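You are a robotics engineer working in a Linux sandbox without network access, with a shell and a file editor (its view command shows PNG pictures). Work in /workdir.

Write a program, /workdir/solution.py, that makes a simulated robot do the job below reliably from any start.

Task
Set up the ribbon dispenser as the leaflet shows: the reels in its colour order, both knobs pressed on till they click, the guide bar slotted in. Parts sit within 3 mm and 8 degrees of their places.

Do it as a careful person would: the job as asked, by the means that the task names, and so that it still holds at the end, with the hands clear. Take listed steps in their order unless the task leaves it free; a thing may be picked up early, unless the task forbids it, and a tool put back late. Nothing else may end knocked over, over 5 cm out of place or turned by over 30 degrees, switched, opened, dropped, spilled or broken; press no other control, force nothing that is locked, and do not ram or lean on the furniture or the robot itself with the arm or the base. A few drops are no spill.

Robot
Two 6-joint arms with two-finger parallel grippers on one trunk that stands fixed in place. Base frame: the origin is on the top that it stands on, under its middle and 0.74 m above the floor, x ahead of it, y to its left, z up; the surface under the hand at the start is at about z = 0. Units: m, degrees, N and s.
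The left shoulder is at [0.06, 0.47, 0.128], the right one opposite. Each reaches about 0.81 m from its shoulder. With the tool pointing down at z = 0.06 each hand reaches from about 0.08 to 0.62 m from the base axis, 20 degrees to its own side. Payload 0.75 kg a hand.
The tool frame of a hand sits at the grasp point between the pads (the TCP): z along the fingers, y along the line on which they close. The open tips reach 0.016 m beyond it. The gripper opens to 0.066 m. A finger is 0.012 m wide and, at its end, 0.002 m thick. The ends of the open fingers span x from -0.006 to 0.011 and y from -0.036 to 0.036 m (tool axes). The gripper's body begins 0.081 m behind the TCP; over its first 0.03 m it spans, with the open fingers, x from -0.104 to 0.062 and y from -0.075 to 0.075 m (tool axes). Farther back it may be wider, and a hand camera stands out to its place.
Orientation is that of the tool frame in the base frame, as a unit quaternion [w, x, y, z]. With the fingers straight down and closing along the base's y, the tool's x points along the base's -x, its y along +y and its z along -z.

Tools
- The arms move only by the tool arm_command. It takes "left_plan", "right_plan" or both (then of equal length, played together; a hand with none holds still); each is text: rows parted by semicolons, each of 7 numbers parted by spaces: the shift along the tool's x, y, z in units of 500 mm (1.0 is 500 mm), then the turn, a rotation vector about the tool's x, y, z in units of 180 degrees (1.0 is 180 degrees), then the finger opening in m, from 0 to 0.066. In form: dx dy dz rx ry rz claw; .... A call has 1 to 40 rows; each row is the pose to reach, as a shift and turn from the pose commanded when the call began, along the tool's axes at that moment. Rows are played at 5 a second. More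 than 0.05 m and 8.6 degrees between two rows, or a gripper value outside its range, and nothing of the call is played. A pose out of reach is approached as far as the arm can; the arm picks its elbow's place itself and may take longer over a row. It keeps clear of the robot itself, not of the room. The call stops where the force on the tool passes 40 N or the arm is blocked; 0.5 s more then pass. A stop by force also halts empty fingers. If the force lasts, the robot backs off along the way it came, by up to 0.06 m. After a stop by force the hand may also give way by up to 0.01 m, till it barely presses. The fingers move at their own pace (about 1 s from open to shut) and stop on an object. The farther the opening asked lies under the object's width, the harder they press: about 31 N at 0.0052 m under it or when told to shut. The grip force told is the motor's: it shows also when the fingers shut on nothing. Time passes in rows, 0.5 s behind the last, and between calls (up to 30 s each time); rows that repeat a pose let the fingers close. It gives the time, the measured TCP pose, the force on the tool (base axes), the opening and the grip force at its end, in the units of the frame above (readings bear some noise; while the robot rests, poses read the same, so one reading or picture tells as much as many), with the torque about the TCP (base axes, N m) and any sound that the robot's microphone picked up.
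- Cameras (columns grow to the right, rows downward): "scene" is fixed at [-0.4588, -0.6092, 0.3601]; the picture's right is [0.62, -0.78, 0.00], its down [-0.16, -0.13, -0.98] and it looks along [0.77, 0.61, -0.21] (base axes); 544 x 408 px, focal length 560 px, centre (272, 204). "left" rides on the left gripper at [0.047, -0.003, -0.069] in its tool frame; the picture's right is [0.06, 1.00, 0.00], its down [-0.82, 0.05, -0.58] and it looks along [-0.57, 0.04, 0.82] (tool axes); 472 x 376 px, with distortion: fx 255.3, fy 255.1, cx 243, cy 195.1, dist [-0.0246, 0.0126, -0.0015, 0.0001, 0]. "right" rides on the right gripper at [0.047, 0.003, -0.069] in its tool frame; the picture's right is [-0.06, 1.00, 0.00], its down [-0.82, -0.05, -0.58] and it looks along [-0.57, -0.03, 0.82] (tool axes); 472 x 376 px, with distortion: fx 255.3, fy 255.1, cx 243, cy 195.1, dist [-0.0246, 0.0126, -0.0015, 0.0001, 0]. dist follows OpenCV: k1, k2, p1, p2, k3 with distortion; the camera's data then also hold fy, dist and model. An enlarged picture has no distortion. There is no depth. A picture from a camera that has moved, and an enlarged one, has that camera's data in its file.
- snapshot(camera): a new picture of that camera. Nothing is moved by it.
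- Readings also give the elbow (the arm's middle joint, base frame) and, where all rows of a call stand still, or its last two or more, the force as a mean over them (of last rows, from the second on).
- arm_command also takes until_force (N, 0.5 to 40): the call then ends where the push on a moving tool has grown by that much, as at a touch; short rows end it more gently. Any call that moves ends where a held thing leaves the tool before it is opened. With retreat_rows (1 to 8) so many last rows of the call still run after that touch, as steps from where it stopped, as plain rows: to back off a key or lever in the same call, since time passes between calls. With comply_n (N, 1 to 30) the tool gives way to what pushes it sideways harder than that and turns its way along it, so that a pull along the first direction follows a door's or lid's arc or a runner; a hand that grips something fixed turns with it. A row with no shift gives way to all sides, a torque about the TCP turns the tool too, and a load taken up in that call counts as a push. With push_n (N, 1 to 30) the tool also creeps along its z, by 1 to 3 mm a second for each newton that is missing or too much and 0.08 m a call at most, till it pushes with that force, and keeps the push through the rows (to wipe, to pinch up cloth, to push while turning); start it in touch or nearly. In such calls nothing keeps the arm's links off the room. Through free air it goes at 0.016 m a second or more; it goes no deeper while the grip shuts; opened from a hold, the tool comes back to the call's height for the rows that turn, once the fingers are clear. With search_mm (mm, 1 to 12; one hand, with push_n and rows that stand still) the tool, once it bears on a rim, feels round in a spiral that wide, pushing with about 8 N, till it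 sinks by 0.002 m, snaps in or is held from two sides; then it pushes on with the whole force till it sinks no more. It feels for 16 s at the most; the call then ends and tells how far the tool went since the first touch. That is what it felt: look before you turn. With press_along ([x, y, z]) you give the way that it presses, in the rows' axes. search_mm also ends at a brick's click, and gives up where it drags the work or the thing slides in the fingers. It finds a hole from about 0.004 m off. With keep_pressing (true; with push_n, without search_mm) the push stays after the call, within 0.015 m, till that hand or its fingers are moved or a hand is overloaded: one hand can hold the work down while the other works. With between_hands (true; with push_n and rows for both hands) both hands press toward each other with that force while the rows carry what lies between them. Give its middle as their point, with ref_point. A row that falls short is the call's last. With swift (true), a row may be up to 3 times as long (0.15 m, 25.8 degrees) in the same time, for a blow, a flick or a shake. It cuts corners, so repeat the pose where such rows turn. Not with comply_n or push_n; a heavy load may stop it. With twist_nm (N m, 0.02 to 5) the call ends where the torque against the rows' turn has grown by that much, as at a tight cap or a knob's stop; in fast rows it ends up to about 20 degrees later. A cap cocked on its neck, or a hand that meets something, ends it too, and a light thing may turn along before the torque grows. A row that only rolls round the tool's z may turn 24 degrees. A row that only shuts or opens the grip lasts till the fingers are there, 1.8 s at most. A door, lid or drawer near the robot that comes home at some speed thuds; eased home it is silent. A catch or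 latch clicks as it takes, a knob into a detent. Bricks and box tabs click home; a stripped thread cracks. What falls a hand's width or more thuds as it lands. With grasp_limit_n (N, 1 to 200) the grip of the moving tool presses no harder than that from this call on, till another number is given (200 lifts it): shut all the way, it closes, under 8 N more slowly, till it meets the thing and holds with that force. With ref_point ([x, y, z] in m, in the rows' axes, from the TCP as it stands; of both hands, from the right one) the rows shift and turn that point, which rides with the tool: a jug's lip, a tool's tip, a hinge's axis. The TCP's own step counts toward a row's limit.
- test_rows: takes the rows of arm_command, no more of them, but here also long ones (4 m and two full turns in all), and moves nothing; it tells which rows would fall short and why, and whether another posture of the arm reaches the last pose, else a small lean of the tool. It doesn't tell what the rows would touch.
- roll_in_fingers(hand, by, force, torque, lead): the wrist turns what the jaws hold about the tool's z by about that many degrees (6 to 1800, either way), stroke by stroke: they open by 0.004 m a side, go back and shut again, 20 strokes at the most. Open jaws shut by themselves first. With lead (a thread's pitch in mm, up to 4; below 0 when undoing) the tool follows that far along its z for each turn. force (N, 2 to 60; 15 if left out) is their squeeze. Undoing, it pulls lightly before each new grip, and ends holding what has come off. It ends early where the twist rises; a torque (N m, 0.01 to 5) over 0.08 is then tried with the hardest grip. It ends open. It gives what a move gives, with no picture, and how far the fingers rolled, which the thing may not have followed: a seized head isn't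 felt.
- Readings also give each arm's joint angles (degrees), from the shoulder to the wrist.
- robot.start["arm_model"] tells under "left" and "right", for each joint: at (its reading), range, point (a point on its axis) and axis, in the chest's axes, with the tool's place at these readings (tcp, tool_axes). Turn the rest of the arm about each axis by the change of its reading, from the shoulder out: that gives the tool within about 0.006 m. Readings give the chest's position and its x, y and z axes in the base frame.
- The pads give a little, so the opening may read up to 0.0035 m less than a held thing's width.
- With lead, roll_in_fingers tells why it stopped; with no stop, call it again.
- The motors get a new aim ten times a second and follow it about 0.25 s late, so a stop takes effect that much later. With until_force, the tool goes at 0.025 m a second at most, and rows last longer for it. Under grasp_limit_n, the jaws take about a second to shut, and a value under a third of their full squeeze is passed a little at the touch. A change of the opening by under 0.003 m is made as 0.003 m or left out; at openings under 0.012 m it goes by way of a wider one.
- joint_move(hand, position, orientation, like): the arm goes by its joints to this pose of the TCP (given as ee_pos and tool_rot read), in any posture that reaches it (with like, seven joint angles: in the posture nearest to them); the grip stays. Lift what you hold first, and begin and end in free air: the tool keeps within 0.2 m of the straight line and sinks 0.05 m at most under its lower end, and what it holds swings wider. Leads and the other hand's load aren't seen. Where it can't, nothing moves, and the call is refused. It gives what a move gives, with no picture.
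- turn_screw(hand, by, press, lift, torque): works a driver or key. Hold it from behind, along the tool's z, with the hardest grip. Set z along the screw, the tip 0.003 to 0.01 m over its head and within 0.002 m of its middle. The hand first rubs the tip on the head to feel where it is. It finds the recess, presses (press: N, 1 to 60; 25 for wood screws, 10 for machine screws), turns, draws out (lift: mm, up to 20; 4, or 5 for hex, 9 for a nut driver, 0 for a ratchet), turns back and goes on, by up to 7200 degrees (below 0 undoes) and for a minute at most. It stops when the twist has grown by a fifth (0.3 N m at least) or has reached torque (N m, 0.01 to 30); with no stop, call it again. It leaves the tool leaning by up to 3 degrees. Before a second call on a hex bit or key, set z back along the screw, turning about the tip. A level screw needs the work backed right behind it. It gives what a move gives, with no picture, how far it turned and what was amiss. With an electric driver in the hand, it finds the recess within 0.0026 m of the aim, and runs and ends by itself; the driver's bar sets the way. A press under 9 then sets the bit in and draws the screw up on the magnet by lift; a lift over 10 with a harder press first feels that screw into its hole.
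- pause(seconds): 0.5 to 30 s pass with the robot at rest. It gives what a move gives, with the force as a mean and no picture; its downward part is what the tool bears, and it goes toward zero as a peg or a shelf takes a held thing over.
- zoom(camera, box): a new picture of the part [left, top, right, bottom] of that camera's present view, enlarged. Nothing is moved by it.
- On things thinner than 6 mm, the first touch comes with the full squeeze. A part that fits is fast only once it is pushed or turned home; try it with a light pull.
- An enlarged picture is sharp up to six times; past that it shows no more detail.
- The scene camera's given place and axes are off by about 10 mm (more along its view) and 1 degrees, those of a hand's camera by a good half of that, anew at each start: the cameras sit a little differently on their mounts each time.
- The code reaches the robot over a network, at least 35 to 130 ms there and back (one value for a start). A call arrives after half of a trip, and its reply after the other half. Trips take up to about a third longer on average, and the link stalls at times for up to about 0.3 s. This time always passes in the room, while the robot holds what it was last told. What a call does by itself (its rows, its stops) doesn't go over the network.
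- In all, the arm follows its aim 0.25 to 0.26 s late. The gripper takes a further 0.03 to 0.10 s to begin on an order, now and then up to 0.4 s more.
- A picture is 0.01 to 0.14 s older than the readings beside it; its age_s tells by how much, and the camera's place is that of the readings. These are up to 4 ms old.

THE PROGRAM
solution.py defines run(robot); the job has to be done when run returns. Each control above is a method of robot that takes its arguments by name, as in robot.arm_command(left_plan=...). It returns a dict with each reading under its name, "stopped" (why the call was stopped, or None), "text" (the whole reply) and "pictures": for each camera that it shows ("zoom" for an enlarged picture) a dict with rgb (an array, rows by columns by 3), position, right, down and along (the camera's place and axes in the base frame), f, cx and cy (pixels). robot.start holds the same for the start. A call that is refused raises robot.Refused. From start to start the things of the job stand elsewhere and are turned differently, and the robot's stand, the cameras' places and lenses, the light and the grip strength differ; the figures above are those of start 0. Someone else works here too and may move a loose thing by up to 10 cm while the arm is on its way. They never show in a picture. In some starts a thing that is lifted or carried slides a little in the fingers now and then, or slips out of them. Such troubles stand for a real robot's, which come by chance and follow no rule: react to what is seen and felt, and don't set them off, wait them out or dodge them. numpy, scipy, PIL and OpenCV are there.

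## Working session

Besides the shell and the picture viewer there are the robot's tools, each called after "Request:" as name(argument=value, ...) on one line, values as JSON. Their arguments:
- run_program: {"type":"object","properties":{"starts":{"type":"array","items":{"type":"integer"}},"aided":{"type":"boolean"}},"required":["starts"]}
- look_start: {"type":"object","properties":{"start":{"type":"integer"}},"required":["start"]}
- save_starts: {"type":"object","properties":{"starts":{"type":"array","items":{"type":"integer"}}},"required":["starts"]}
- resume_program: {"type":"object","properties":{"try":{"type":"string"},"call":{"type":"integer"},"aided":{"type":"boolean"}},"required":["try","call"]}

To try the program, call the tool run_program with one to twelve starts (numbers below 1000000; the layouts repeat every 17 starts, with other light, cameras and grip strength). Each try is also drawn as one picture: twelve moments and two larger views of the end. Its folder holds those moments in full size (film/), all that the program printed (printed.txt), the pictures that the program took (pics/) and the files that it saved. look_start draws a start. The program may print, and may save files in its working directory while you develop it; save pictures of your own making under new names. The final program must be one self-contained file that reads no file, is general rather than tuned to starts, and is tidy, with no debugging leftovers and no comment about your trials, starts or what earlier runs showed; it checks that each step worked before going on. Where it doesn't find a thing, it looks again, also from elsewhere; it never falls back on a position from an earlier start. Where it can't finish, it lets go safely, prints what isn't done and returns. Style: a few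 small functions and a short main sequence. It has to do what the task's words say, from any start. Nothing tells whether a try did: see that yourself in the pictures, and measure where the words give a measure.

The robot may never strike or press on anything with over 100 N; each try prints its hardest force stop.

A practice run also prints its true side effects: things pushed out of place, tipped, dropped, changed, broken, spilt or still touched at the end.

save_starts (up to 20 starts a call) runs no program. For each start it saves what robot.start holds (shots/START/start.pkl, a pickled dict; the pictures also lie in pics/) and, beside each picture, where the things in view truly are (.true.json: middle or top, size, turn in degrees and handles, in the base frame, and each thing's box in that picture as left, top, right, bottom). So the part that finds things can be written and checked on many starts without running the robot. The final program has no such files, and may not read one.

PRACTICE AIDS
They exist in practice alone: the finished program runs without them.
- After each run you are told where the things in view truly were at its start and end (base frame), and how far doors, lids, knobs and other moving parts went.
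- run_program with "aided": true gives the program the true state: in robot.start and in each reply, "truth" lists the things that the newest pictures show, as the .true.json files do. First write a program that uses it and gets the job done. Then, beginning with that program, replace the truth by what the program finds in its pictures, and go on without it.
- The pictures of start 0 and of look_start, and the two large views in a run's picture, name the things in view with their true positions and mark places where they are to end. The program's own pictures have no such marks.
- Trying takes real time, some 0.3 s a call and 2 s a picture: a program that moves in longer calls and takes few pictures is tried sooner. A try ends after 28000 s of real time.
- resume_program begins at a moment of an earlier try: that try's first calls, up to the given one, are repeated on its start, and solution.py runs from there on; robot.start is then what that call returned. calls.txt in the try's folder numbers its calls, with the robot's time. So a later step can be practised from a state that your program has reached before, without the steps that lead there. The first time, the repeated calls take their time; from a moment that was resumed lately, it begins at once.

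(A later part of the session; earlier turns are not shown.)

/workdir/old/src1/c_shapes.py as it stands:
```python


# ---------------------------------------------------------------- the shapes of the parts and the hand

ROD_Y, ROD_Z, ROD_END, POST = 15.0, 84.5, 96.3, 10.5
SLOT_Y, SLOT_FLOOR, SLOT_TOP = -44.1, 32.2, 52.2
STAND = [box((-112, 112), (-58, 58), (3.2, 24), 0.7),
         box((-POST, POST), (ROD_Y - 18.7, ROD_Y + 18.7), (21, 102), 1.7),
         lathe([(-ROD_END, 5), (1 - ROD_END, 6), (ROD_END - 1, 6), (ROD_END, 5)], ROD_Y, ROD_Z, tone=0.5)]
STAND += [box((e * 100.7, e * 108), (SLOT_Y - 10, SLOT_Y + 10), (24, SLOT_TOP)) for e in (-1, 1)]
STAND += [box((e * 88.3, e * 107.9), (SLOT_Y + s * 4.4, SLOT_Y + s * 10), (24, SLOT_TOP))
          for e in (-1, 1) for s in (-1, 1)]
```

```bash
cd /workdir && sed -n '/^def fingers/,/^FINGER_BALLS/p' src/c_shapes.py | head -20; grep -h " F \|SOUND" runs/024_start103/log.txt | cut -c1-170 | head -20; sed -n '/^def pressing_holds/,/^def resting/p' solution.py | head -20; grep -n joint_move runs/030_start154/calls.txt | head -5; sed -n '790,830p' runs/030_start154/calls.txt | tr '\n' ';' | head -c 1200
```

```text
def fingers(opening, *levels, grown=0.0):
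    """The two fingers between two levels, given in mm from their tips."""
    corners = [(x, y, 16 - t) for t in levels for x in (-2 - 0.334 * t - grown, 8.2 + 0.195 * t + grown)
               for y in (0.4 + 0.087 * t - grown, 1 + 0.463 * t + grown)]
    return [Solid((np.array(corners) * MM + Y * opening / 2) * [1, side, 1]) for side in (-1, 1)]


FINGER_MASKS = {side: Solid(np.array([(x, side * y, 17.5) for x in (-3, 9.5) for y in (-0.8, 2.5)]
                                     + [(x, side * y, -60) for x in (-28, 34) for y in (5, 29)]) * MM)
                for side in (-1, 1)}
FINGER_BALLS = np.array([(3 - 0.04 * t + k * (4 + 0.14 * t), side * (0.7 + 0.26 * t), 16 - t, 1 + 0.185 * t)
run 030 (142,136,149-158; old/solution_030.py): all set up; 154 'two knobs cannot be pressed at once' x11 then ok
 568s c464 p236 F 0 [ 1.2 -0.7  2.2  0.1 -0.2 -0.2] [-2.1 -0.9 -0.3  0.3 -0.1 -0.6] [-2.5, 0.3, 2.3] [14.4, 13.5, -0.7]
 569s c465 p236 F 3 [ 1.3  0.5  0.4  0.1 -0.3 -0.2] [-2.1 -0.8  0.7 -0.   0.1 -0.4] [-4.2, -8.0, -1.7] [4.7, 2.3, 2.3]
 570s c466 p236 F 6 [ 1.1 -0.1  2.   0.1 -0.1  0.1] [-1.7  0.1 -1.9  0.3  0.2  0. ] [-5.4, 6.9, 0.2] [-7.2, -10.2, -1.4]
 571s c467 p236 F 9 [ 1.2  0.   1.6 -0.1 -0.4  0. ] [-1.8  0.4  0.3  0.1  0.1  0.1] [-6.7, -4.4, -4.5] [1.4, -6.0, -0.4]
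 572s c468 p236 F 12 [ 1.1  0.3  1.7 -0.  -0.5 -0. ] [-1.9 -0.7  0.1  0.1  0.1 -0.4] [-9.3, 3.3, 0.9] [1.7, -5.8, -0.2]
 573s c469 p236 F 15 [ 1.1  1.2 -0.1  0.1 -0.6 -0.3] [-1.6 -0.3  0.2 -0.1  0.   0. ] [-11.3, 1.5, -0.8] [11.5, -0.2, 2.6]
 574s c470 p236 F 18 [ 1.   1.2 -2.3 -0.1 -0.4 -0.5] [-1.4 -0.4 -0.   0.2  0.1 -0.5] [-12.9, -4.6, 1.8] [16.2, 4.3, 2.2]
 575s c471 p236   SOUND heard: snap
 575s c471 p236 F 21 [ 0.7  1.2 -2.3 -0.  -0.5 -0.3] [-0.5 -0.2 -0.3 -0.2  0.2 -0.2] [-14.9, 2.4, -0.2] [14.4, -0.2, -1.6]
 576s c472 p236   SOUND heard: snap
 576s c472 p236 F 24 [ 0.3  1.6 -2.2 -0.  -0.5 -0.3] [-0.8 -3.1 -1.5  0.   0.3 -0.3] [-15.9, 10.4, -1.0] [11.5, -4.9, -2.3]
 577s c473 p236 F 27 [ 0.3  1.6 -2.1 -0.  -0.6 -0.3] [-0.8 -0.7 -1.4 -0.2  0.4  0.3] [-17.9, -7.8, -1.5] [22.3, 4.2, -1.6]
 578s c474 p236 F 12.0 [ 0.   1.6 -1.5  0.1 -0.5 -0.3] [-0.8 -0.7  0.3  0.   0.3 -0.2] [-9.7, -7.9, -2.5] [10.9, 3.6, -1.6]
 578s c475 p236 F 0 [ 0.6 -0.7 -0.7  0.1  0.1 -0.2] [-0.8 -0.8 -0.5 -0.2 -0.1  0.1] [-1.0, -0.9, 2.7] [-11.1, -10.2, -0.7]
 580s c476 p236 F 0 [ 9.5 -0.7 -0.7 -0.1 -0.1 -0.1] [-10.5  -0.    1.2  -0.3  -0.2   0.2] [0.8, -8.3, -2.3] [-14.0, -11.9, 0.2]
def pressing_holds(cell):
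    """For each knob an arm and the knob's pose before its closed fingertips, with room between the hands."""
    def ways(knob):
        T = cell.short_of_seat(knob, 0)
        return [(cost, arm, hold @ inv(turned), arm.balls(joints_for(arm.shoulder, T @ turned @ inv(hold))))
                for cost, arm, hold, turned in grips(cell, knob, [T, cell.short_of_seat(knob, 10)], choices)]

    choices = [((45 - lean) / 20, arm, pointing((tip * MM, 0, 0.016), yaw, lean) @ pose(0.0114 * X), None)
               for arm in cell.arms for tip, yaw in ((8.2, 0), (-2, 180)) for lean in range(20, 50, 5)]
    for a, b in sorted(product(*map(ways, cell.knobs)), key=lambda pair: pair[0][0] + pair[1][0]):
        if a[1] is not b[1] and apart(a[3], b[3]) > 0.04:
            return a[1:3], b[1:3]
    raise Trouble('the two knobs cannot be pressed at once')


def resting_places(cell, part):
3:3 3.9 s joint_move
5:5 7.3 s joint_move
20:20 39.4 s joint_move
477:477 626.8 s joint_move
479:479 630.4 s joint_move
790 1014.2 s zoom;791 1018.6 s arm_command;792 1023.3 s arm_command;793 1024.5 s arm_command;794 1026.4 s arm_command;795 1031.0 s arm_command;796 1032.1 s arm_command;797 1033.9 s arm_command;798 1035.4 s arm_command;799 1036.4 s arm_command;800 1037.5 s arm_command;801 1038.5 s arm_command;802 1039.9 s arm_command;803 1041.1 s arm_command;804 1042.2 s arm_command;805 1043.3 s arm_command;806 1044.3 s arm_command;807 1045.3 s arm_command;808 1046.6 s arm_command;809 1047.6 s arm_command;810 1049.1 s arm_command;811 1051.0 s arm_command;812 1052.9 s arm_command;813 1057.7 s arm_command;814 1059.0 s arm_command;815 1063.3 s arm_command;816 1063.5 s snapshot;817 1063.7 s zoom;818 1068.0 s arm_command;819 1069.8 s arm_command;820 1070.0 s snapshot;821 1073.9 s arm_command;822 1074.1 s snapshot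;823 1075.6 s arm_command;824 1075.8 s snapshot;825 1077.3 s arm_command;826 1078.5 s arm_command;827 1080.3 s arm_command;828 1080.5 s snapshot;829 1083.1 s arm_command;830 1083.2 s snapshot;
```

```bash
cd /workdir && ls && wc -l solution.py src/*.py && diff -q solution.py old/solution_030.py; diff -rq src old/src_030 | head
```

```text
chk.py
dv.py
e1.py
e10.py
e11.py
e12.py
e13.py
e2.py
e3.py
e4.py
e5.py
e6.py
e7.py
e8.py
e9.py
ed.py
fake.py
fin.py
kin.py
mk.sh
mont.py
old
pics
plot.py
pv.py
res.py
runs
sc.py
sh.py
shapefit.py
shots
solution.py
src
start0
sv.py
t11.py
t12.py
t13.py
t14.py
t15.py
t16.py
t17.py
t18.py
t19.py
t2.py
t20.py
t21.py
t22.py
t23.py
t24.py
t25.py
t26.py
t27.py
t27b.py
t28.py
t29.py
t3.py
t30.py
t31.py
t32.py
t33.py
t34.py
t35.py
t36.py
t37.py
t38.py
t39.py
t40.py
t41.py
t42.py
t43.py
t44.py
t45.py
t46.py
t47.py
t48.py
t49.py
t50.py
t51.py
t52.py
t53.py
t54.py
t55.py
t56.py
t57.py
t58.py
t59.py
t6.py
t60.py
t61.py
t62.py
t63.py
t64.py
t65.py
t66.py
t67.py
t68.py
t69.py
t70.py
t71.py
t72.py
t73.py
t74.py
t75.py
t76.py
t77.py
t78.py
t79.py
t80.py
tr.py
util.py
v
  1612 solution.py
   115 src/a_geom.py
   167 src/b_view.py
   118 src/c_shapes.py
    46 src/d_kin.py
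   149 src/e_arm.py
   165 src/f_cell.py
   407 src/g_see.py
   101 src/h_plan.py
   286 src/i_do.py
    80 src/j_main.py
    54 src/x_dev.py
    14 src/y5.py
     8 src/y6.py
    23 src/y7.py
  3345 total
```

```bash
cd /workdir && cat src/h_plan.py
```

```text
# ---------------------------------------------------------------- choosing grips

def backed(T, distance):
    """The tool pose T drawn back, half way between straight up and along the fingers."""
    return nudged(T, unit(Z - T[:3, 2]) * distance)


def tightness(cell, arm, part, angles):
    """A cost that grows as the hand comes near other things at any of these joint angles."""
    balls = np.vstack([arm.balls(q, part.opening) for q in angles] + [arm.balls(angles[0], part.width)])
    balls[balls[:, 3] > 0.014, 3] += 0.008
    rooms = np.array([thing.clearance(balls) for thing in cell.things if thing.pose is not None and thing is not part])
    return (np.maximum(7 - rooms / MM, 0) ** 2).sum() / 16


def best_turn(cell, arm, part, hold, poses, limit):
    """The least cost at which an arm holds a part so at all these poses, and the turn of the part that it takes."""
    options, best = [], (limit, None)
    for turned in part.turns[(poses[0] @ part.turns @ inv(hold))[:, 2, 2] < -0.45]:
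        tools = [T @ turned @ inv(hold) for T in poses]
        cost = (np.arccos(min(-tools[0][2, 2], 1)) / (45 * DEG)) ** 2
        if cost < limit:
            tools += [backed(tools[-1], far) for far in (0.015, 0.035, 0.06)]
            angles, slacks = zip(*(ease(arm, T) for T in tools))
            if min(slacks) > 0:
                strain = max(3 * ramp(-q[2] / DEG, 10, 58) ** 2 + (q[5] / 4) ** 2 for q in angles)
                options.append((cost + strain + max(1.5 - min(slacks) / 8, 0) ** 2, turned, angles))
    for cost, turned, angles in sorted(options, key=lambda option: option[0]):
        if cost < best[0]:
            best = min(best, (cost + tightness(cell, arm, part, angles), turned), key=lambda option: option[0])
    return best


def grips(cell, part, poses, choices=None, limit=15):
    """(cost, arm, hold, turn) for each way to hold a part at these poses, best first. choices are earlier grips.

    From a part's second failed grasp on, the holds that fail cost more, so that others are tried."""
    if choices is None:
        choices = [((np.arccos(abs(hold[0, 0])) / (50 * DEG)) ** 2 + length(hold[:3, 3]) / 0.04
                    + sum(hold is failed for failed in part.failed_holds[1:]), arm, hold, None)
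                   for arm in cell.arms for hold in part.holds]
    found = []
    for cost, arm, hold, _ in choices:
        if cost < limit and length(poses[0][:3, 3] - arm.shoulder) < 0.78:
            more, turned = best_turn(cell, arm, part, hold, poses, limit - cost)
            found += [(cost + more, arm, hold, turned)] * (turned is not None)
    return sorted(found, key=lambda grip: grip[0])


def pressing_holds(cell):
    """For each knob an arm and the knob's pose before its closed fingertips, with room between the hands."""
    def ways(knob):
        T = cell.short_of_seat(knob, 0)
        return [(cost, arm, hold @ inv(turned), arm.balls(joints_for(arm.shoulder, T @ turned @ inv(hold))))
                for cost, arm, hold, turned in grips(cell, knob, [T, cell.short_of_seat(knob, 10)], choices)]

    choices = [((45 - lean) / 20, arm, pointing((tip * MM, 0, 0.016), yaw, lean) @ pose(0.0114 * X), None)
               for arm in cell.arms for tip, yaw in ((8.2, 0), (-2, 180)) for lean in range(20, 50, 5)]
    for a, b in sorted(product(*map(ways, cell.knobs)), key=lambda pair: pair[0][0] + pair[1][0]):
        if a[1] is not b[1] and apart(a[3], b[3]) > 0.04:
            log('press', a[0], b[0], a[2][:3, 0], b[2][:3, 0])  # dev
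            return a[1:3], b[1:3]
    raise Trouble('the two knobs cannot be pressed at once')


def resting_places(cell, part):
    """(cost, pose) for the ways in which a part can stand or lie on the table with room around it."""
    stances = [turn(Z * yaw * DEG) for yaw in range(0, 360 // part.flips, 30)]
    stances += [turn(Y * np.pi / 2)] * (part in cell.reels)
    for x, y, R in product(np.arange(0.1, 0.55, 0.04), np.arange(-0.44, 0.45, 0.04), stances):
        T = pose((x, y, -(part.hulls[0].points @ R[2]).min()), R)
        room = cell.clearance(np.c_[apply(T, part.balls[:, :3]), part.balls[:, 3]], [cell.table, part])
        if room > 0.018:
            yield 1.5 * ramp(room, 0.06, 0.018) + length(T[:3, 3] - cell.stand.pose[:3, 3]), T


def choose_move(cell, part):
    """The arm, hold and turn with which to take a part, and where to set it down if it needs a second grip.

    To be fitted, the bar has to be held near the end that is under the camera."""
    def fitting(choices):
        return [grip for grip in grips(cell, part, cell.seat_poses(part), choices)
                if part.round or grip[2][:3, 3] @ grip[2][:3, 0] < -0.055]

    takes, gives = grips(cell, part, [part.pose]), fitting(None)
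    if not takes or not gives:
        raise Trouble(f'no grip on the {part.name}')
    best, chosen, stop = 28, None, None
    for direct in fitting(takes)[:1]:
        best, chosen = direct[0] - 1, direct
    for cost, T in sorted(resting_places(cell, part), key=lambda place: place[0]) if best > takes[0][0] else []:
        for put in grips(cell, part, [T], takes[:10], best - cost - gives[0][0])[:1]:
            retake = min([10] + [grip[0] for grip in grips(cell, part, [T], gives[:8], best - cost - put[0])])
            if cost + put[0] + retake < best:
                best, chosen, stop = cost + put[0] + retake, put, T
    if chosen is None:
        raise Trouble(f'no way to move the {part.name}')
    log('move', part.name, chosen[1].side, 'cost %.1f' % best, 'pitch %.0f' % (np.arctan2(chosen[2][0, 2], chosen[2][0, 0]) / DEG), stop is not None and stop[:3, 3])  # dev
    return *next(take[1:] for take in takes if take[1] is chosen[1] and take[2] is chosen[2]), stop
```

```bash
cd /workdir && cat src/i_do.py src/j_main.py
```

```text
# ---------------------------------------------------------------- handling parts

def close_in(cell, arm, part, tool):
    """Bring the open fingers around a part by eye. tool is their pose in the part's frame."""
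    arm.claw = min(part.opening + 0.016, OPEN)
    travel(cell, {arm: backed(part.pose @ tool, 0.06)})
    for distance, slack in ((0.028, 6), (0, 2)):
        view = arm.zoom(arm.look(), part.pose[:3, 3], part.radius + 3 * slack * MM)
        quality, T = weigh([view], part, part.pose, spread(slack, slack) * part.freedom, 0.45)
        log('  see', '%.2f' % quality, (gap(part.pose, T) / U6).round(1), show=[(part, T)])  # dev
        if quality < 0.22 or length(gap(part.pose, T)[:3]) > 4 * slack * MM:
            raise Trouble(f'the {part.name} is not where it was')
        part.pose, arm.claw = T, arm.claw if distance else part.opening
        arm.reach(backed(T @ tool, distance), within=4 if distance else 2)


def grasp(cell, arm, part, hold, turned):
    part.failed_holds.append(hold)  # until it has worked
    close_in(cell, arm, part, turned @ inv(hold))
    arm.grip(0)
    if arm.width > part.width + 0.001:  # the tips have met what the part lies in
        part.pose = nudged(part.pose, 0.003 * Z)
        arm.grip(part.opening)
        arm.reach(part.pose @ turned @ inv(hold))
        arm.grip(0)
    log('  grip', arm.width, (gap(part.pose @ turned @ inv(hold), arm.tool) / U6).round(1))  # dev
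    if abs(arm.width + 0.002 - part.width) > 0.003 + part.width / 10:
        raise Trouble(f'the grip on the {part.name} failed')
    part.failed_holds.clear()
    arm.held, arm.in_hand = part, nudged(hold @ inv(turned), (inv(arm.tool) @ part.pose - hold)[:3, 3] * [1, 0, 1])


def take(cell, arm, part, hold, turned):
    grasp(cell, arm, part, hold, turned)
    arm.reach(nudged(arm.tool, 0.05 * Z))
    check_hold(arm)


def check_hold(arm):
    """See how the held part now sits in the fingers; the farther it seems to have slid, the plainer that must show."""
    def refit(pitch, size):
        nudges = spread(2, 4) if part.round else spread((2, 0.1, 2), (0.05, 3, 0.05), tool, (part.pose - tool)[:3, 3])
        quality, T = weigh(views, part, tool @ nudged(arm.in_hand, np.r_[0 * X, Y * pitch * DEG]), size * nudges, 0.6)
        slid = gap(pose(), inv(tool) @ T @ inv(arm.in_hand))
        doubt = (0.37 if part.round else 0.15) * ramp(length(slid[:3]) / MM + 8 * length(slid[3:]), -0.7, 3)
        return quality * (1 - doubt), T

    view, part, tool = arm.look(), arm.held, arm.tool
    views = [arm.zoom(view, part.pose[:3, 3], part.radius + 0.008)]
    quality, T = best_of([(weigh(views, part, part.pose, spread(0.1, 0.1), 0.6)[0] + 0.03, part.pose), refit(0, 1)])
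    if quality < 0.35:
        quality, T = best_of([(quality, T)] + [refit(pitch, 2) for pitch in ((-20, 0, 20) if part.round else [0])])
    log('  hold', '%.2f' % quality, (gap(arm.in_hand, inv(arm.tool) @ T) / U6).round(1), show=[(part, T)])  # dev
    if quality < 0.15:
        raise Trouble(f'the {part.name} does not sit in the fingers')
    part.pose, arm.in_hand = T, inv(arm.tool) @ T
    return view


def let_go(arm):
    part, arm.held = arm.held, None
    part.pose = arm.tool @ arm.in_hand
    arm.grip(min(part.opening, 2.1 * part.width))
    arm.reach(backed(arm.tool, 0.06))


def carry(cell, arm, poses):
    """Bring the held part over the last of its poses, turned so that it can go to them all."""
    _, turned = best_turn(cell, arm, arm.held, arm.in_hand, poses, 30)
    if turned is None:
        raise Trouble(f'the {arm.held.name} cannot be brought there as it is held')
    arm.in_hand = arm.in_hand @ inv(turned)
    travel(cell, {arm: backed(poses[-1] @ inv(arm.in_hand), 0.06)})


def set_down(cell, arm, T):
    carry(cell, arm, [T])
    with suppress(Trouble):  # a part that is badly held has to be lowered all the more
        check_hold(arm)
    arm.reach(nudged(T, 0.005 * Z) @ inv(arm.in_hand), within=1.5)
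    arm.reach(nudged(arm.tool, ((T - arm.tool @ arm.in_hand)[2, 3] - 0.0005) * Z))
    let_go(arm)


def fetch(cell, part):
    """Get a part into a hand that can fit it, by way of the table if it needs a new grip. Returns the arm."""
    for _ in range(4):
        locate(cell, part)
        if cell.engaged(part):
            raise Trouble(f'the {part.name} is on the stand already')
        if part in cell.knobs:
            examine(cell, part)
        arm, hold, turned, stop = choose_move(cell, part)
        park(cell, cell.other(arm))
        take(cell, arm, part, hold, turned)
        if stop is None:
            return arm
        set_down(cell, arm, stop)
    raise Trouble(f'no good grip on the {part.name}')


# ---------------------------------------------------------------- fitting parts

def watch(cell, arm, slack=1.5):
    """See the held part and the stand in one picture. Returns how many mm the part has still to go."""
    view = check_hold(arm)
    before, aside = cell.stand.pose, cell.off_seat(arm.held)[1]
    see_stand(cell, view, slack)
    if cell.engaged(arm.held) and cell.off_seat(arm.held)[1] > aside + 2:
        cell.shift_stand(before)  # the stand cannot have moved away from a part that is in it
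    log('  off', np.round(cell.off_seat(arm.held), 1))  # dev
    return cell.off_seat(arm.held)[0]


def bring(cell, arm, distance, slant=pose(), **how):
    """Move the held part to where it has so many mm still to go, turned and shifted there by slant."""
    arm.reach(cell.short_of_seat(arm.held, distance) @ slant @ inv(arm.in_hand), **how)


def line_up(cell, arm, short, slant=pose()):
    """Bring the held part in line with its way in, so many mm short of its first touch."""
    part = arm.held
    for within in (1.1, 1.1, 1.3, 1.3, 1.6, 1.6, 2, 2):
        bring(cell, arm, part.depth + short + 11.5, slant)
        watch(cell, arm)
        for ahead in (5.5, 0):
            bring(cell, arm, part.depth + short + ahead, slant, within=5)
        watch(cell, arm, 1)
        if cell.off_seat(part, part.pose @ inv(slant))[1] < within:
            return
    raise Trouble(f'the {part.name} could not be lined up')


def rock(cell, arm, poses, sway, rows):
    """Lead the held part through these poses, rocking it along the stand's axes so that it does not stay caught."""
    corners, shares = [arm.held.pose, *poses], np.arange(1, rows + 1) / rows
    poses = [nudged(A, share * gap(A, B)) for A, B in zip(corners, corners[1:]) for share in shares]
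    sways = np.sin(np.outer(range(1, len(poses) + 1), [45, 60, 45]) * DEG) * sway * MM @ cell.stand.pose[:3, :3].T
    play({arm: [joints_for(arm.shoulder, nudged(T, aside) @ inv(arm.in_hand)) for T, aside in zip(poses, sways)]})
    arm.held.pose = arm.tool @ arm.in_hand
    log('  rock', np.round(cell.off_seat(arm.held), 1), Rec.it.last[arm.side + '_force'])  # dev
    arm.held.round or arm.look()  # dev


def comes_free(cell, arm):
    """Draw the held part back a little. Returns whether it has come free rather than taken the stand along."""
    before = arm.tool
    bring(cell, arm, arm.held.depth + 10)
    view, step = arm.look(), (arm.tool - before)[:3, 3]
    stayed, *followed = (fit([view], cell.stand, nudged(cell.stand.pose, share * step), spread(2, 1))
                         for share in (0, 0.5, 1))
    quality, T = best_of(followed)
    log('  free', '%.2f %.2f' % (stayed[0], quality), show=[(cell.stand, T)])  # dev
    if quality > max(1.3 * stayed[0], 0.25):
        cell.shift_stand(T)
    return cell.off_seat(arm.held)[0] > arm.held.depth + 1


def thread(cell, arm):
    """Ease the held part onto the rod, rocking it where it sticks and starting afresh where it has missed."""
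    for tried in range(5):
        if not tried or comes_free(cell, arm):
            line_up(cell, arm, 2.5)
            bring(cell, arm, arm.held.depth - 6, pace=0.003)
            watch(cell, arm)
        if not cell.engaged(arm.held):
            rock(cell, arm, [cell.short_of_seat(arm.held, arm.held.depth - 8)], (0, 1.4, 2.7), 24)
            watch(cell, arm)
        if cell.engaged(arm.held):
            return
    raise Trouble(f'the {arm.held.name} did not go onto the rod')


def slot_in(cell, arm):
    """Dip the end of the held bar that is under the camera into its slot, then wag the other end down into its own."""
    def slant(along, tilt, wag=0.0):
        return pose(end * (100 + along) * MM * X, turn(np.array([0, end * tilt, wag]) * DEG)) @ pose(-end * 0.1 * X)

    bar, end = arm.held, np.sign(arm.in_hand[0, 0])
    for _ in range(4):
        line_up(cell, arm, 4, slant(-2, 2.5))
        bring(cell, arm, 13, slant(-2, 2.5), pace=0.003)
        arm.look(); log('  rock dip')  # dev
        rock(cell, arm, [cell.short_of_seat(bar, 13) @ slant(1.5, 2.5)], (0, 0, 0), 4)
        wags = [cell.short_of_seat(bar, 13 - i / 3) @ slant(1, 1.8 - i / 2, 0.8 * (-1) ** i) for i in range(7)]
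        rock(cell, arm, wags, (1, 0, 0), 4)
        rock(cell, arm, [cell.short_of_seat(bar, 5)], (1.5, 1, 0), 12)
        watch(cell, arm)
        if cell.engaged(bar):
            return
    raise Trouble('the guide bar did not go into its slots')


def slide_home(cell, arm, left):
    """Slide the held part along the rod by the mm that are left, unless the stand gives way instead."""
    offset, extra, stood = watch(cell, arm) - left, 0, cell.stand.pose
    for _ in range(10):
        if abs(left) < arm.held.slack or length((cell.stand.pose - stood)[:2, 3]) > 0.006:
            return
        goal = max(left - 30, 4) if left > 9 else 0
        bring(cell, arm, offset + goal - extra, pace=0.006)
        left = watch(cell, arm) - offset
        extra = np.clip(extra + 0.6 * (left - goal), -3, 4)


def regrasp(cell, part):
    """Grip a part that is on its way to its seat. Returns the arm."""
    for _, arm, hold, turned in grips(cell, part, [part.pose, cell.short_of_seat(part, 0)], limit=30):
        park(cell, cell.other(arm))
        grasp(cell, arm, part, hold, turned)
        return arm
    raise Trouble(f'no grip on the {part.name}')


def place(cell, part):
    """Put a part into its seat, unless it is there."""
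    for _ in range(3):
        if cell.seated(part):
            return
        if part.pose is None:
            raise Trouble(f'the {part.name} has not been found')
        if cell.engaged(part):
            left, arm = cell.off_seat(part)[0], regrasp(cell, part)
        else:
            arm = fetch(cell, part)
            carry(cell, arm, cell.seat_poses(part))
            watch(cell, arm, 3)
            (thread if part.round else slot_in)(cell, arm)
            left = cell.off_seat(part)[0]
        if part.round:
            slide_home(cell, arm, left)
        else:
            rock(cell, arm, [cell.short_of_seat(part, -4)], (1.5, 1, 0), 24)
        let_go(arm)
        inspect(cell)
        save(cell)  # dev
    if not cell.seated(part):
        raise Trouble(f'the {part.name} does not stay in its seat')


def share_knobs(cell):
    """The knobs are alike, so give each end of the rod the one that is nearer to it."""
    def distance(knobs):
        return sum(length((cell.short_of_seat(knob, 0) - other.pose)[:3, 3]) ** 0.5
                   for knob, other in zip(cell.knobs, knobs) if other.pose is not None)

    a, b = cell.knobs
    if distance([b, a]) < distance([a, b]):
        a.pose, b.pose = b.pose, a.pose


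def clicked(cell):
    return sum(arm.clicks for arm in cell.arms) >= len(cell.knobs)


def press_knobs(cell):
    """Press the knobs against each other with the fingertips, harder and harder, till both have clicked."""
    def tools(distance):
        return {arm: cell.short_of_seat(knob, distance) @ inv(hold) for knob, (arm, hold) in zip(cell.knobs, holds)}

    def press(force, distance=0):
        for knob, (arm, _) in zip(cell.knobs, holds):
            arm.push = force * cell.stand.pose[:3, :3] @ knob.way
        play({arm: arm.line(T, 0.004) for arm, T in tools(distance).items()})
        log('F', force, *[(gap(T, arm.tool) / U6).round(1) for arm, T in tools(0).items()], Rec.it.last['left_force'], Rec.it.last['right_force'])  # dev

    holds = pressing_holds(cell)
    park(cell, *cell.arms)
    for arm, T in tools(10).items():
        arm.claw = 0
        travel(cell, {arm: backed(T, 0.06)})
        arm.reach(T, within=4)
    for force in range(0, 40, 3):
        press(force)
        if clicked(cell):
            break
    for force in (force + 3, force / 2, 0):
        press(force)
    press(0, 10)
    for arm in cell.arms:
        arm.reach(backed(arm.tool, 0.06))
        arm.claw = OPEN
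    if not clicked(cell):
        raise Trouble('the knobs did not both click')


# ---------------------------------------------------------------- the job

def put_aside(cell, arm):
    """Set the held part down on a free spot of the table."""
    part = arm.held
    if cell.off_seat(part)[1] < 12 and not comes_free(cell, arm):
        raise Trouble(f'the {part.name} is stuck on the stand')
    arm.reach(nudged(arm.tool, 0.03 * Z))
    places = resting_places(cell, part)
    for _, T in sorted(places, key=lambda place: place[0] + 3 * length((place[1] - arm.tool)[:3, 3])):
        if best_turn(cell, arm, part, arm.in_hand, [T], 6)[1] is not None:
            return set_down(cell, arm, T)


def free_hands(cell):
    """Leave what the hands hold where it is safe, draw them back and park them."""
    for arm in cell.arms:
        arm.push = 0 * X
        with suppress(Trouble):
            if arm.held and arm.width > arm.held.width / 3 and not cell.engaged(arm.held):
                put_aside(cell, arm)
        with suppress(Trouble):
            arm.held = None
            arm.grip(min(arm.width + 0.012, OPEN))
            if arm.tool[2, 3] < 0.2:
                arm.reach(backed(arm.tool, 0.06))
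    for arm in cell.arms:
        with suppress(Trouble, arm.robot.Refused):
            arm.claw = OPEN
            arm.take_over()
            park(cell, arm)


def place_all(cell, parts):
    """Place the parts in turn, and then once more any that a later one has shifted."""
    for part in parts * 2:
        place(cell, part)


def assemble(cell):
    """Do the leaflet's steps in their order, passing over those that are done."""
    place_all(cell, cell.reels)
    share_knobs(cell)
    place_all(cell, cell.knobs)
    if not clicked(cell):
        press_knobs(cell)
        inspect(cell)
        place_all(cell, cell.reels)
        save(cell)  # dev
    place(cell, cell.bar)


def undone(cell):
    return [f'the {part.name} is not in its place' for part in cell.parts if not cell.seated(part, 1.5)] \
        + ['the knobs have not both clicked'] * (not clicked(cell))


def run(robot):
    cell = begin(robot)  # dev: cell = Cell(robot)
    for attempt in range(12):  # dev: for _ in range(12):
        try:
            free_hands(cell)
            if cell.bar.seat is None:
                get_bearings(cell)
                read_leaflet(cell)
                save(cell)  # dev
            elif attempt:  # dev: else:
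                look_again(cell, SURVEY + SECOND_SURVEY * any(part.pose is None for part in cell.parts))
            assemble(cell)
            faults = undone(cell)
        except (Trouble, robot.Refused) as trouble:
            faults = [str(trouble), *undone(cell)]
        if not faults:
            break
        log('TROUBLE', faults[0])  # dev
        print('Trying again:', faults[0])
    free_hands(cell)
    print('Not done: ' + '; '.join(faults) if faults else 'The dispenser is set up.')
```

```bash
cd /workdir && cat t80.py fake.py chk.py fin.py; ls runs | tail -3; ls runs/$(ls runs | tail -1) | head -20
```

```text
from fake import *
for dx in (0,0.005,0.012):
    cell=fake(1,np.random.default_rng(0),0); cell.shift_stand(pointing((0.297+dx,0.063,0),176,0)); knob=cell.knobs[0]; T=cell.short_of_seat(knob,0); print('dx',dx)
    for arm in cell.arms:
        for tip,yaw in ((8.2,0),(-2,180)):
            line='%s yaw %d:'%(arm.side,yaw)
            for lean in (5,10,15,20,25,30):
                hold=pointing((tip*MM,0,0.016),yaw,lean)@pose(0.0114*X)
                c,turned=best_turn(cell,arm,knob,hold,[T,cell.short_of_seat(knob,10)],200)
                if turned is None: line+=' %d: -'%lean; continue
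                tools=[cell.short_of_seat(knob,d)@turned@inv(hold) for d in (0,10)]; tools+=[backed(tools[-1],0.06)]
                line+=' | %d: %.1f room %s'%(lean,c,[round(cell.leaflet.clearance(arm.balls(ease(arm,t)[0],0.001))/MM) for t in tools])
            print(line)
"""a cell without a robot, from a saved start's truth"""
from util import *
import json, solution as S
from solution import *
def truth(s):
    T={}
    for f in glob.glob('/workdir/shots/%d/pics/*.true.json'%s):
        d=json.load(open(f)); d=d if isinstance(d,list) else d.get('things',d)
        for t in d: T.setdefault(t['name'],t)
    return T
def fake(s,rng,err=2.0):
    start=pickle.load(open('/workdir/shots/%d/start.pkl'%s,'rb')); T=truth(s)
    def init(self,robot,side,things):
        self.side,self.things,self.width,self.held=side,things,0.066,None
        self.shoulder=np.add(start['chest position'],start['arm_model'][side]['point'][1]); self.errors=rng.normal(size=6)*err*DEG
    Arm.__init__=init; cell=Cell(None); cell.unseen.pose=None
    at=lambda t,dy=0:pointing((*t['centre'][:2],0),t['yaw']+dy,0)
    cell.stand.pose=at(T['dispenser stand'])
    for n in ('reel board','reel and bar board'):
        if n in T: cell.things.append(Thing('board',BOARD,wood,BOARD+RAILS)); cell.things[-1].pose=at(T[n])
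    for end,knob in zip((-1,1),cell.knobs):
        knob.seat=pose(np.array([end*KNOB_X,ROD_Y,ROD_Z])*MM,turn(Z*np.pi*(end>0))); knob.way,knob.depth,knob.slack=-end*X,13,3; knob.pose=cell.stand.pose@knob.seat
    for k,r in zip((-3,-2,-1,1,2,3),cell.reels):
        r.seat=pose(np.array([k*23.5,ROD_Y,ROD_Z])*MM); r.way,r.depth,r.slack=-np.sign(k)*X,40,1; r.pose=cell.stand.pose@r.seat
    return cell,T
_fake=fake
def fake(s,rng,err=2.0):
    cell,T=_fake(s,rng,err); t=T['ribbon dispenser leaflet']
    cell.leaflet.pose=pointing((*t['centre'][:2],0),t['yaw']+90,0)@pose(-0.0965*X); cell.walls.pose=pose((cell.leaflet.pose[0,3]+0.21,0.58,0))
    return cell
"""stdin lines: start sx sy yaw, then x y (mm) of 6 reels, bar, 2 knobs"""
import sys,numpy as np
for l in sys.stdin:
    v=np.array(l.split(),float); a=np.radians(v[3]); R=np.array([[np.cos(a),-np.sin(a)],[np.sin(a),np.cos(a)]])
    p=(v[4:].reshape(-1,2)-v[1:3])@R; p[7:]=p[7:][np.argsort(p[7:,0])]
    e=p-np.c_[[-70.5,-47,-23.5,23.5,47,70.5,0,-94.5,94.5],[15]*6+[-44,15,15]]
    print(int(v[0]),e[:,0].round(1),'worst %.1f'%np.linalg.norm(e,axis=1).max())
"""build the final solution.py (no dev lines)"""
import glob,re,ast,collections
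out=[]
for f in sorted(glob.glob('/workdir/src/[a-w]_*.py')):
    for l in open(f).read().splitlines():
        if '# dev:' in l: out.append(re.match(' *',l).group()+l.split('# dev: ')[1])
        elif not l.endswith('# dev'): out.append(l)
s='\n'.join(out)+'\n'; tree=ast.parse(s); open('/workdir/solution.py','w').write(s)
words=collections.Counter(re.findall(r'[A-Za-z_]\w*',re.sub(r'""".*?"""','',s,flags=re.S)))
names={n.name for n in ast.walk(tree) if isinstance(n,(ast.FunctionDef,ast.ClassDef))}|{n.id for n in ast.walk(tree) if isinstance(n,ast.Name) and isinstance(n.ctx,ast.Store)}|{n.arg for n in ast.walk(tree) if isinstance(n,ast.arg)}|{a.asname or a.name for n in ast.walk(tree) if isinstance(n,(ast.Import,ast.ImportFrom)) for a in n.names}|{n.attr for n in ast.walk(tree) if isinstance(n,ast.Attribute) and isinstance(n.ctx,ast.Store)}
import builtins
print(len(out),'lines; unused:',[n for n in names if words[n]<2],'undefined:',{n.id for n in ast.walk(tree) if isinstance(n,ast.Name)}-names-set(dir(builtins))-{'trouble'})
for i,l in enumerate(out):
    if len(l)>120: print(i+1,len(l),l)
030_start156
030_start157
030_start158
calls.txt
film.png
printed.txt
solution.py
```

```bash
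cd /workdir && cat src/e_arm.py src/f_cell.py
```

```text
# ---------------------------------------------------------------- driving an arm

OPEN = 0.066
SAG = np.radians([0.5, 0.162, 0.16, 0.7, 0.5, 0])
FLEX = np.radians([0, -0.02, 0, -0.3, -0.3, 0])
FRICTION, FRICTION_BY_LOAD = np.radians([[0.32, 0.21, 0.25, 0.12, 0.1, 0.3], [0, 0.07, 0.07, 0, 0, 0]])


class Arm:
    """One soft arm. Its angles and poses are the true ones: the readings with the errors found for them."""

    def __init__(self, robot, side, things):
        self.robot, self.side, self.things = robot, side, things
        self.shoulder = np.add(robot.start['chest position'], robot.start['arm_model'][side]['point'][1])
        self.errors, self.leads, self.gains = np.zeros(6), np.zeros((3, 6)), np.ones(3)
        self.heading, self.push, self.claw, self.held, self.in_hand = np.zeros(6, int), 0 * X, OPEN, None, None
        self.note(robot.start)
        picture = robot.start['pictures'][side]
        mount = inv(chain(self.shoulder, self.read)[0]) @ camera_of(picture)
        roots = Thing('fingers', fingers(self.width, 29, 39, grown=0.2), T=inv(mount))
        views, tips = [View(picture, mount, [roots])], Thing('fingers', fingers(self.width, 0, 38), black)
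        _, T = best_of(fit(views, tips, pose(off), spread(5, 0.5)) for off in product((-0.005, 0.005), repeat=3))
        self.mount = inv(fit(views, tips, pose(T[:3, 3]), spread(1, 0.5))[1]) @ mount
        self.first_mount, self.aim, self.clicks = self.mount, self.read, 0

    def note(self, reply):
        R = Rotation.from_quat(np.roll(reply[self.side + '_tool_rot'], -1)).as_matrix()
        self.read = joints_for(self.shoulder, pose(reply[self.side + '_ee_pos'], R))
        self.width = reply[self.side + '_gripper_width']

    def true(self, read):
        return read + self.errors + FLEX * own_load(read)

    @property
    def q(self):
        return self.true(self.read)

    @property
    def tool(self):
        return chain(self.shoulder, self.q)[0]

    def take_over(self):
        """Give the arm a known aim, a little above where it is."""
        aim = np.clip(self.read + np.radians([0, -4, 0, 0, 2, 0]), LOWEST, HIGHEST)
        T = chain(self.shoulder, aim)[0]
        quaternion = np.roll(Rotation.from_matrix(T[:3, :3]).as_quat(), 1)
        self.note(self.robot.joint_move(hand=self.side, position=T[:3, 3].tolist(), orientation=quaternion.tolist()))
        self.aim = aim

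    def aims(self, path):
        """What to command so that the joints follow the path in spite of their sag and friction."""
        here, aims = self.q, []
        for q in path:
            load, moving = own_load(q) - self.push @ jacobian(q)[:3], np.abs(q - here) > 0.05 * DEG
            self.heading = np.where(moving, np.sign(q - here), self.heading if aims else 0).astype(int)
            here = np.where(moving, q, here)
            lead = self.heading * (FRICTION + FRICTION_BY_LOAD * np.abs(load)) + self.leads[self.heading, range(6)]
            aims.append(np.clip(q - self.errors - (SAG + FLEX) * load + lead, LOWEST - 2 * DEG, HIGHEST + 2 * DEG))
        return aims

    def plan(self, aims):
        start = inv(chain(self.shoulder, self.aim)[0])
        steps = [start @ chain(self.shoulder, aim)[0] for aim in aims]
        rows = [(*step[:3, 3] / 0.5, *rotvec(step[:3, :3]) / np.pi, self.claw) for step in steps]
        return '; '.join(' '.join(f'{number:.6f}' for number in row) for row in rows)

    def line(self, T, pace=0.012):
        """Joint angles along the straight way to the pose T."""
        start = self.tool
        step = gap(start, T)
        count = int(max(length(step[:3]) / pace, length(step[3:]) / (4 * DEG))) + 1
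        return [joints_for(self.shoulder, nudged(start, step * (i + 1) / count)) for i in range(count)]

    def reach(self, T, within=np.inf, pace=0.012):
        """Go straight to the pose T. Where that misses by more than so many mm, come again with a run-up."""
        path = self.line(T, pace)
        run_up = joints_for(self.shoulder, nudged(T, 0.008 * unit((self.tool - T)[:3, 3])))
        for _ in range(4):
            play({self: path})
            miss = length((self.tool - T)[:3, 3]) / MM
            if miss > within + 8:
                raise Trouble(f'something is in the way of the {self.side} hand')
            if within < np.inf:
                self.leads[self.heading, range(6)] += 0.4 * (path[-1] - self.q) * np.abs(self.heading)
                self.leads = np.clip(self.leads, -0.5 * DEG, 0.5 * DEG)
                log('    miss', ((self.tool - T)[:3, 3] / MM).round(1), self.heading)  # dev
            if miss < within:
                break
            path = [run_up, run_up, (run_up + path[-1]) / 2, path[-1]]

    def grip(self, opening):
        self.claw = opening
        command({self: [self.aim] * 2})

    def look(self):
        picture = self.robot.snapshot(camera=self.side)['pictures'][self.side]
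        if self.held:
            self.held.pose = self.tool @ self.in_hand
        masks = [Thing('finger', [mask], T=inv(self.mount) @ pose(side * self.width / 2 * Y))
                 for side, mask in FINGER_MASKS.items()]
        view = View(picture, self.tool @ self.mount, masks, self.things, self.gains)
        view.arm, view.read = self, self.read
        return view

    def zoom(self, view, point, radius):
        """The present view of what lies around a point, enlarged if that is small in it."""
        half = view.focal[0] * radius / length(point - view.eye)
        if half > 105:
            return view
        middle = np.clip(view.project(point), half, view.size - half)
        reply = self.robot.zoom(camera=self.side, box=np.r_[middle - half, middle + half].astype(int).tolist())
        return View(reply['pictures']['zoom'], view.camera, view.masks, self.things, self.gains)

    def balls(self, q, opening=None):
        """Balls (x, y, z, radius) that cover the hand and the forearm at the joint angles q."""
        T, places, _ = chain(self.shoulder, q)
        apart = np.outer(np.sign(FINGER_BALLS[:, 1]), [0, (opening or self.width) / 2, 0, 0])
        hand = np.vstack([FINGER_BALLS + apart, HAND_BALLS])
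        forearm = np.linspace([*places[2], 0.048], [*places[3], 0.042], 7)
        return np.vstack([np.c_[apply(T, hand[:, :3]), hand[:, 3]], forearm])


def rows_needed(a, b):
    """How many rows the way between two sets of joint angles takes at the least."""
    step = gap(chain(0 * X, a)[0], chain(0 * X, b)[0])
    return max(length(step[:3]) / 0.048, length(step[3:]) / (8.3 * DEG))


def play(paths):
    """Move each arm along its path of joint angles, all in step."""
    arms, count = list(paths), max(map(len, paths.values())) + 1
    rows = [np.array([arm.aim for arm in arms])]
    for row in np.stack([arm.aims(path + path[-1:] * (count - len(path))) for arm, path in paths.items()], 1):
        rows += list(np.linspace(rows[-1], row, int(max(map(rows_needed, rows[-1], row))) + 2)[1:])
    for first in range(1, len(rows), 20):
        command(dict(zip(arms, np.stack(rows[first:first + 20], 1))))


def command(batch):
    first = next(iter(batch))
    reply = first.robot.arm_command(**{arm.side + '_plan': arm.plan(aims) for arm, aims in batch.items()})
    first.clicks += str(reply.get('heard')).count('snap')
    for arm, aims in batch.items():
        arm.note(reply)
        arm.aim = arm.read if reply['stopped'] else aims[-1]
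    if reply['stopped']:
        raise Trouble(reply['stopped'])


# ---------------------------------------------------------------- getting about

DOWN = np.diag([-1.0, 1, -1])


class Cell:
    """The two arms and all that is known to stand around them."""

    def __init__(self, robot):
        self.walls, self.stand = Thing('walls', WALLS, T=pose((0.7, 0.58, 0))), Thing('stand', STAND, wood)
        self.leaflet = Thing('leaflet', LEAFLET, wood, [LEAFLET_HULL])
        self.table = Thing('table', TABLE, T=pose())
        self.unseen = Thing('unseen space', [box((420, 700), (-290, 390), (0, 270))], T=pose())
        pitches, rolls = range(-90, 90, 10), range(0, 360, 10)
        self.reels = [Part(name + ' reel', REEL, tone, REEL_HULL, [(2, 0), (9, 0)], pitches, rolls, (0, 180))
                      for name, tone in COLOURS.items()]
        self.knobs = [Part('knob', KNOB, brown, KNOB[0], [(10, 0)], pitches, rolls, [0]) for _ in range(2)]
        self.bar = Part('guide bar', BAR, brown, BAR[0], [(12.5, -70), (15, -35), (15, 0), (15, 35), (15, 70)],
                        range(-40, 50, 10), [0], (0, 180))
        self.things = [self.table, Thing('trunk', TRUNK, T=pose()), self.walls, self.leaflet,
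                       *self.parts, self.stand, self.unseen]
        self.arms = [Arm(robot, side, self.things) for side in ('left', 'right')]

    @property
    def parts(self):
        return [*self.reels, *self.knobs, self.bar]

    def other(self, arm):
        return self.arms[arm is self.arms[0]]

    def short_of_seat(self, part, distance):
        """The pose at which a part has so many mm still to go."""
        return self.stand.pose @ nudged(part.seat, -part.way * distance * MM)

    def seat_poses(self, part):
        """Where a part belongs, and where it is offered up before it goes there."""
        return [self.short_of_seat(part, distance) for distance in (0, part.depth + 10)]

    def off_seat(self, part, T=None):
        """How far a part is, or would be at T, from its seat at its worse end: mm still to go, and mm aside."""
        seen = inv(self.stand.pose) @ (part.pose if T is None else T)
        ends = part.balls[[0, -1], :3]
        miss = (apply(part.seat, ends) - apply(seen, ends * np.sign(seen[0, 0] * part.seat[0, 0]))) / MM
        return max(miss @ part.way, key=abs), length(np.cross(miss, part.way)).max()

    def engaged(self, part):
        """Whether a part is on the rod or in the slots."""
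        left, aside = (0, np.inf) if part.pose is None or part.seat is None else self.off_seat(part)
        return aside < max(9, part.width / 2 / MM) and -8 < left < part.depth - 4

    def seated(self, part, margin=1.0):
        return self.engaged(part) and all(np.abs(self.off_seat(part)) < np.add([part.slack, 2], margin))

    def shift_stand(self, T):
        """Note a new pose of the stand, and of all that it carries."""
        for part in self.parts:
            if self.engaged(part) and all(part is not arm.held for arm in self.arms):
                part.pose = T @ np.linalg.solve(self.stand.pose, part.pose)
        self.stand.pose = T

    def clearance(self, balls, but=()):
        return min(thing.clearance(balls) for thing in self.things if thing.pose is not None and thing not in but)

    def room_at(self, arm, T):
        """How far the hand stays from everything at the pose T; -inf if the arm cannot get there."""
        q, slack = ease(arm, T)
        return self.clearance(arm.balls(q)) if slack > 0 else -np.inf


def ease(arm, T):
    """The joint angles for a pose, and how many degrees the tightest joint has left (below 0: out of reach)."""
    q = joints_for(arm.shoulder, T)
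    return q, np.minimum(q - arm.errors - LOWEST, HIGHEST - q + arm.errors).min() / DEG


def apart(balls, others):
    return (length(balls[:, None, :3] - others[:, :3]) - balls[:, 3:] - others[:, 3]).min()


def paced(corners):
    """Joint angles a row apart along the corners, slowing at the end."""
    fine = np.vstack([np.linspace(a, b, int(np.abs(b - a).max() / (6 * DEG)) + 2)
                      for a, b in zip(corners, corners[1:])])
    run = np.r_[0, np.cumsum([rows_needed(a, b) for a, b in zip(fine, fine[1:])])] / 0.85
    marks = np.r_[np.linspace(0, max(run[-1] - 0.3, 0), int(run[-1] + 0.7) + 1)[1:], run[-1]]
    return list(np.stack([np.interp(marks, run, angles) for angles in fine.T], 1))


def route(cell, arm, T):
    """A path to the pose T that keeps the arm and its load clear, raised and bent as needed; None if there is none."""
    def raised(q, height, inward=0.0):
        T = chain(arm.shoulder, q)[0]
        shift = max(height - T[2, 3], 0) * Z + inward * unit((arm.shoulder - T[:3, 3]) * [1, 1, 0])
        return np.clip(joints_for(arm.shoulder, nudged(T, shift)), LOWEST, HIGHEST)

    def room_at(q):
        balls = arm.balls(q)
        if arm.held:
            load = apply(chain(arm.shoulder, q)[0] @ arm.in_hand, arm.held.balls[:, :3])
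            balls = np.vstack([balls, np.c_[load, arm.held.balls[:, 3]]])
        return min(cell.clearance(balls, [arm.held]), apart(balls, others))

    start, goal, others = arm.q, joints_for(arm.shoulder, T), cell.other(arm).balls(cell.other(arm).q)
    first, last, tried = room_at(start), room_at(goal), []
    for inward, height in product((0, 0.12, -0.1), (0, 0.16, 0.22, 0.28, 0.34)):
        middle = raised((start + goal) / 2, height, inward)
        path = paced([start, raised(start, height), middle, raised(goal, height), goal])
        away = 0.004 * np.arange(len(path)) - 0.002
        wanted = np.minimum(0.02, np.minimum(first + away, last + away[::-1]))
        tried.append((min(room_at(q) - least for q, least in zip(path, wanted)), path))
        if tried[-1][0] >= 0:
            break
    spare, path = best_of(tried)
    return path if spare > -0.012 else None


def travel(cell, goals):
    paths = {arm: route(cell, arm, T) for arm, T in goals.items()}
    if not all(paths.values()):
        raise Trouble('there is no clear way for the arm')
    play(paths)
    for arm, path in paths.items():
        if np.abs(arm.aim + SAG * own_load(arm.q) - arm.read).max() > 1.8 * DEG:
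            log('RESYNC', arm.side, ((arm.aim + SAG * own_load(arm.q) - arm.read) / DEG).round(1))  # dev
            arm.take_over()
            play({arm: path[-1:]})


def mirrored(arm, x, y, z, yaw, pitch):
    """A pose given for the left hand, as it is for this arm."""
    side = np.sign(arm.shoulder[1])
    return pose((x, side * y, z), turn(Z * side * yaw * DEG) @ DOWN @ turn(Y * pitch * DEG))


def park(cell, *arms):
    goals = {arm: mirrored(arm, 0.28, 0.36, 0.32, -45, 0) for arm in arms}
    goals = {arm: T for arm, T in goals.items() if length(gap(arm.tool, T)[:3]) > 0.03}
    if goals:
        travel(cell, goals)


def visit(cell, arm, spots):
    """Take a hand to the first of these poses that it can get to. Returns whether there is one."""
    for T in spots:
        if cell.room_at(arm, T) > 0.018:
            park(cell, cell.other(arm))
            if route(cell, arm, T):
                travel(cell, {arm: T})
                return True
    return False


def sighted(arm, point, distance, R, sight):
    """The pose from which the camera looks down the z of R at a point, so many degrees off the fingers' line."""
    tilted = R @ DOWN @ turn(Y * sight * DEG)
    return pose(point + distance * R[:, 2] - tilted @ arm.mount[:3, 3], tilted)


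def viewpoint(arm, point, distance, yaw, lean, sway):
    """The pose from which the camera sees a point above the fingers. Angles are in degrees from the arm's plane."""
    x, y, _ = point - arm.shoulder
    R = turn(Z * np.arctan2(y, x)) @ turn(np.array([sway, -lean, 0]) * DEG) @ turn(Z * yaw * DEG)
    return sighted(arm, point, distance, R, 17)
```

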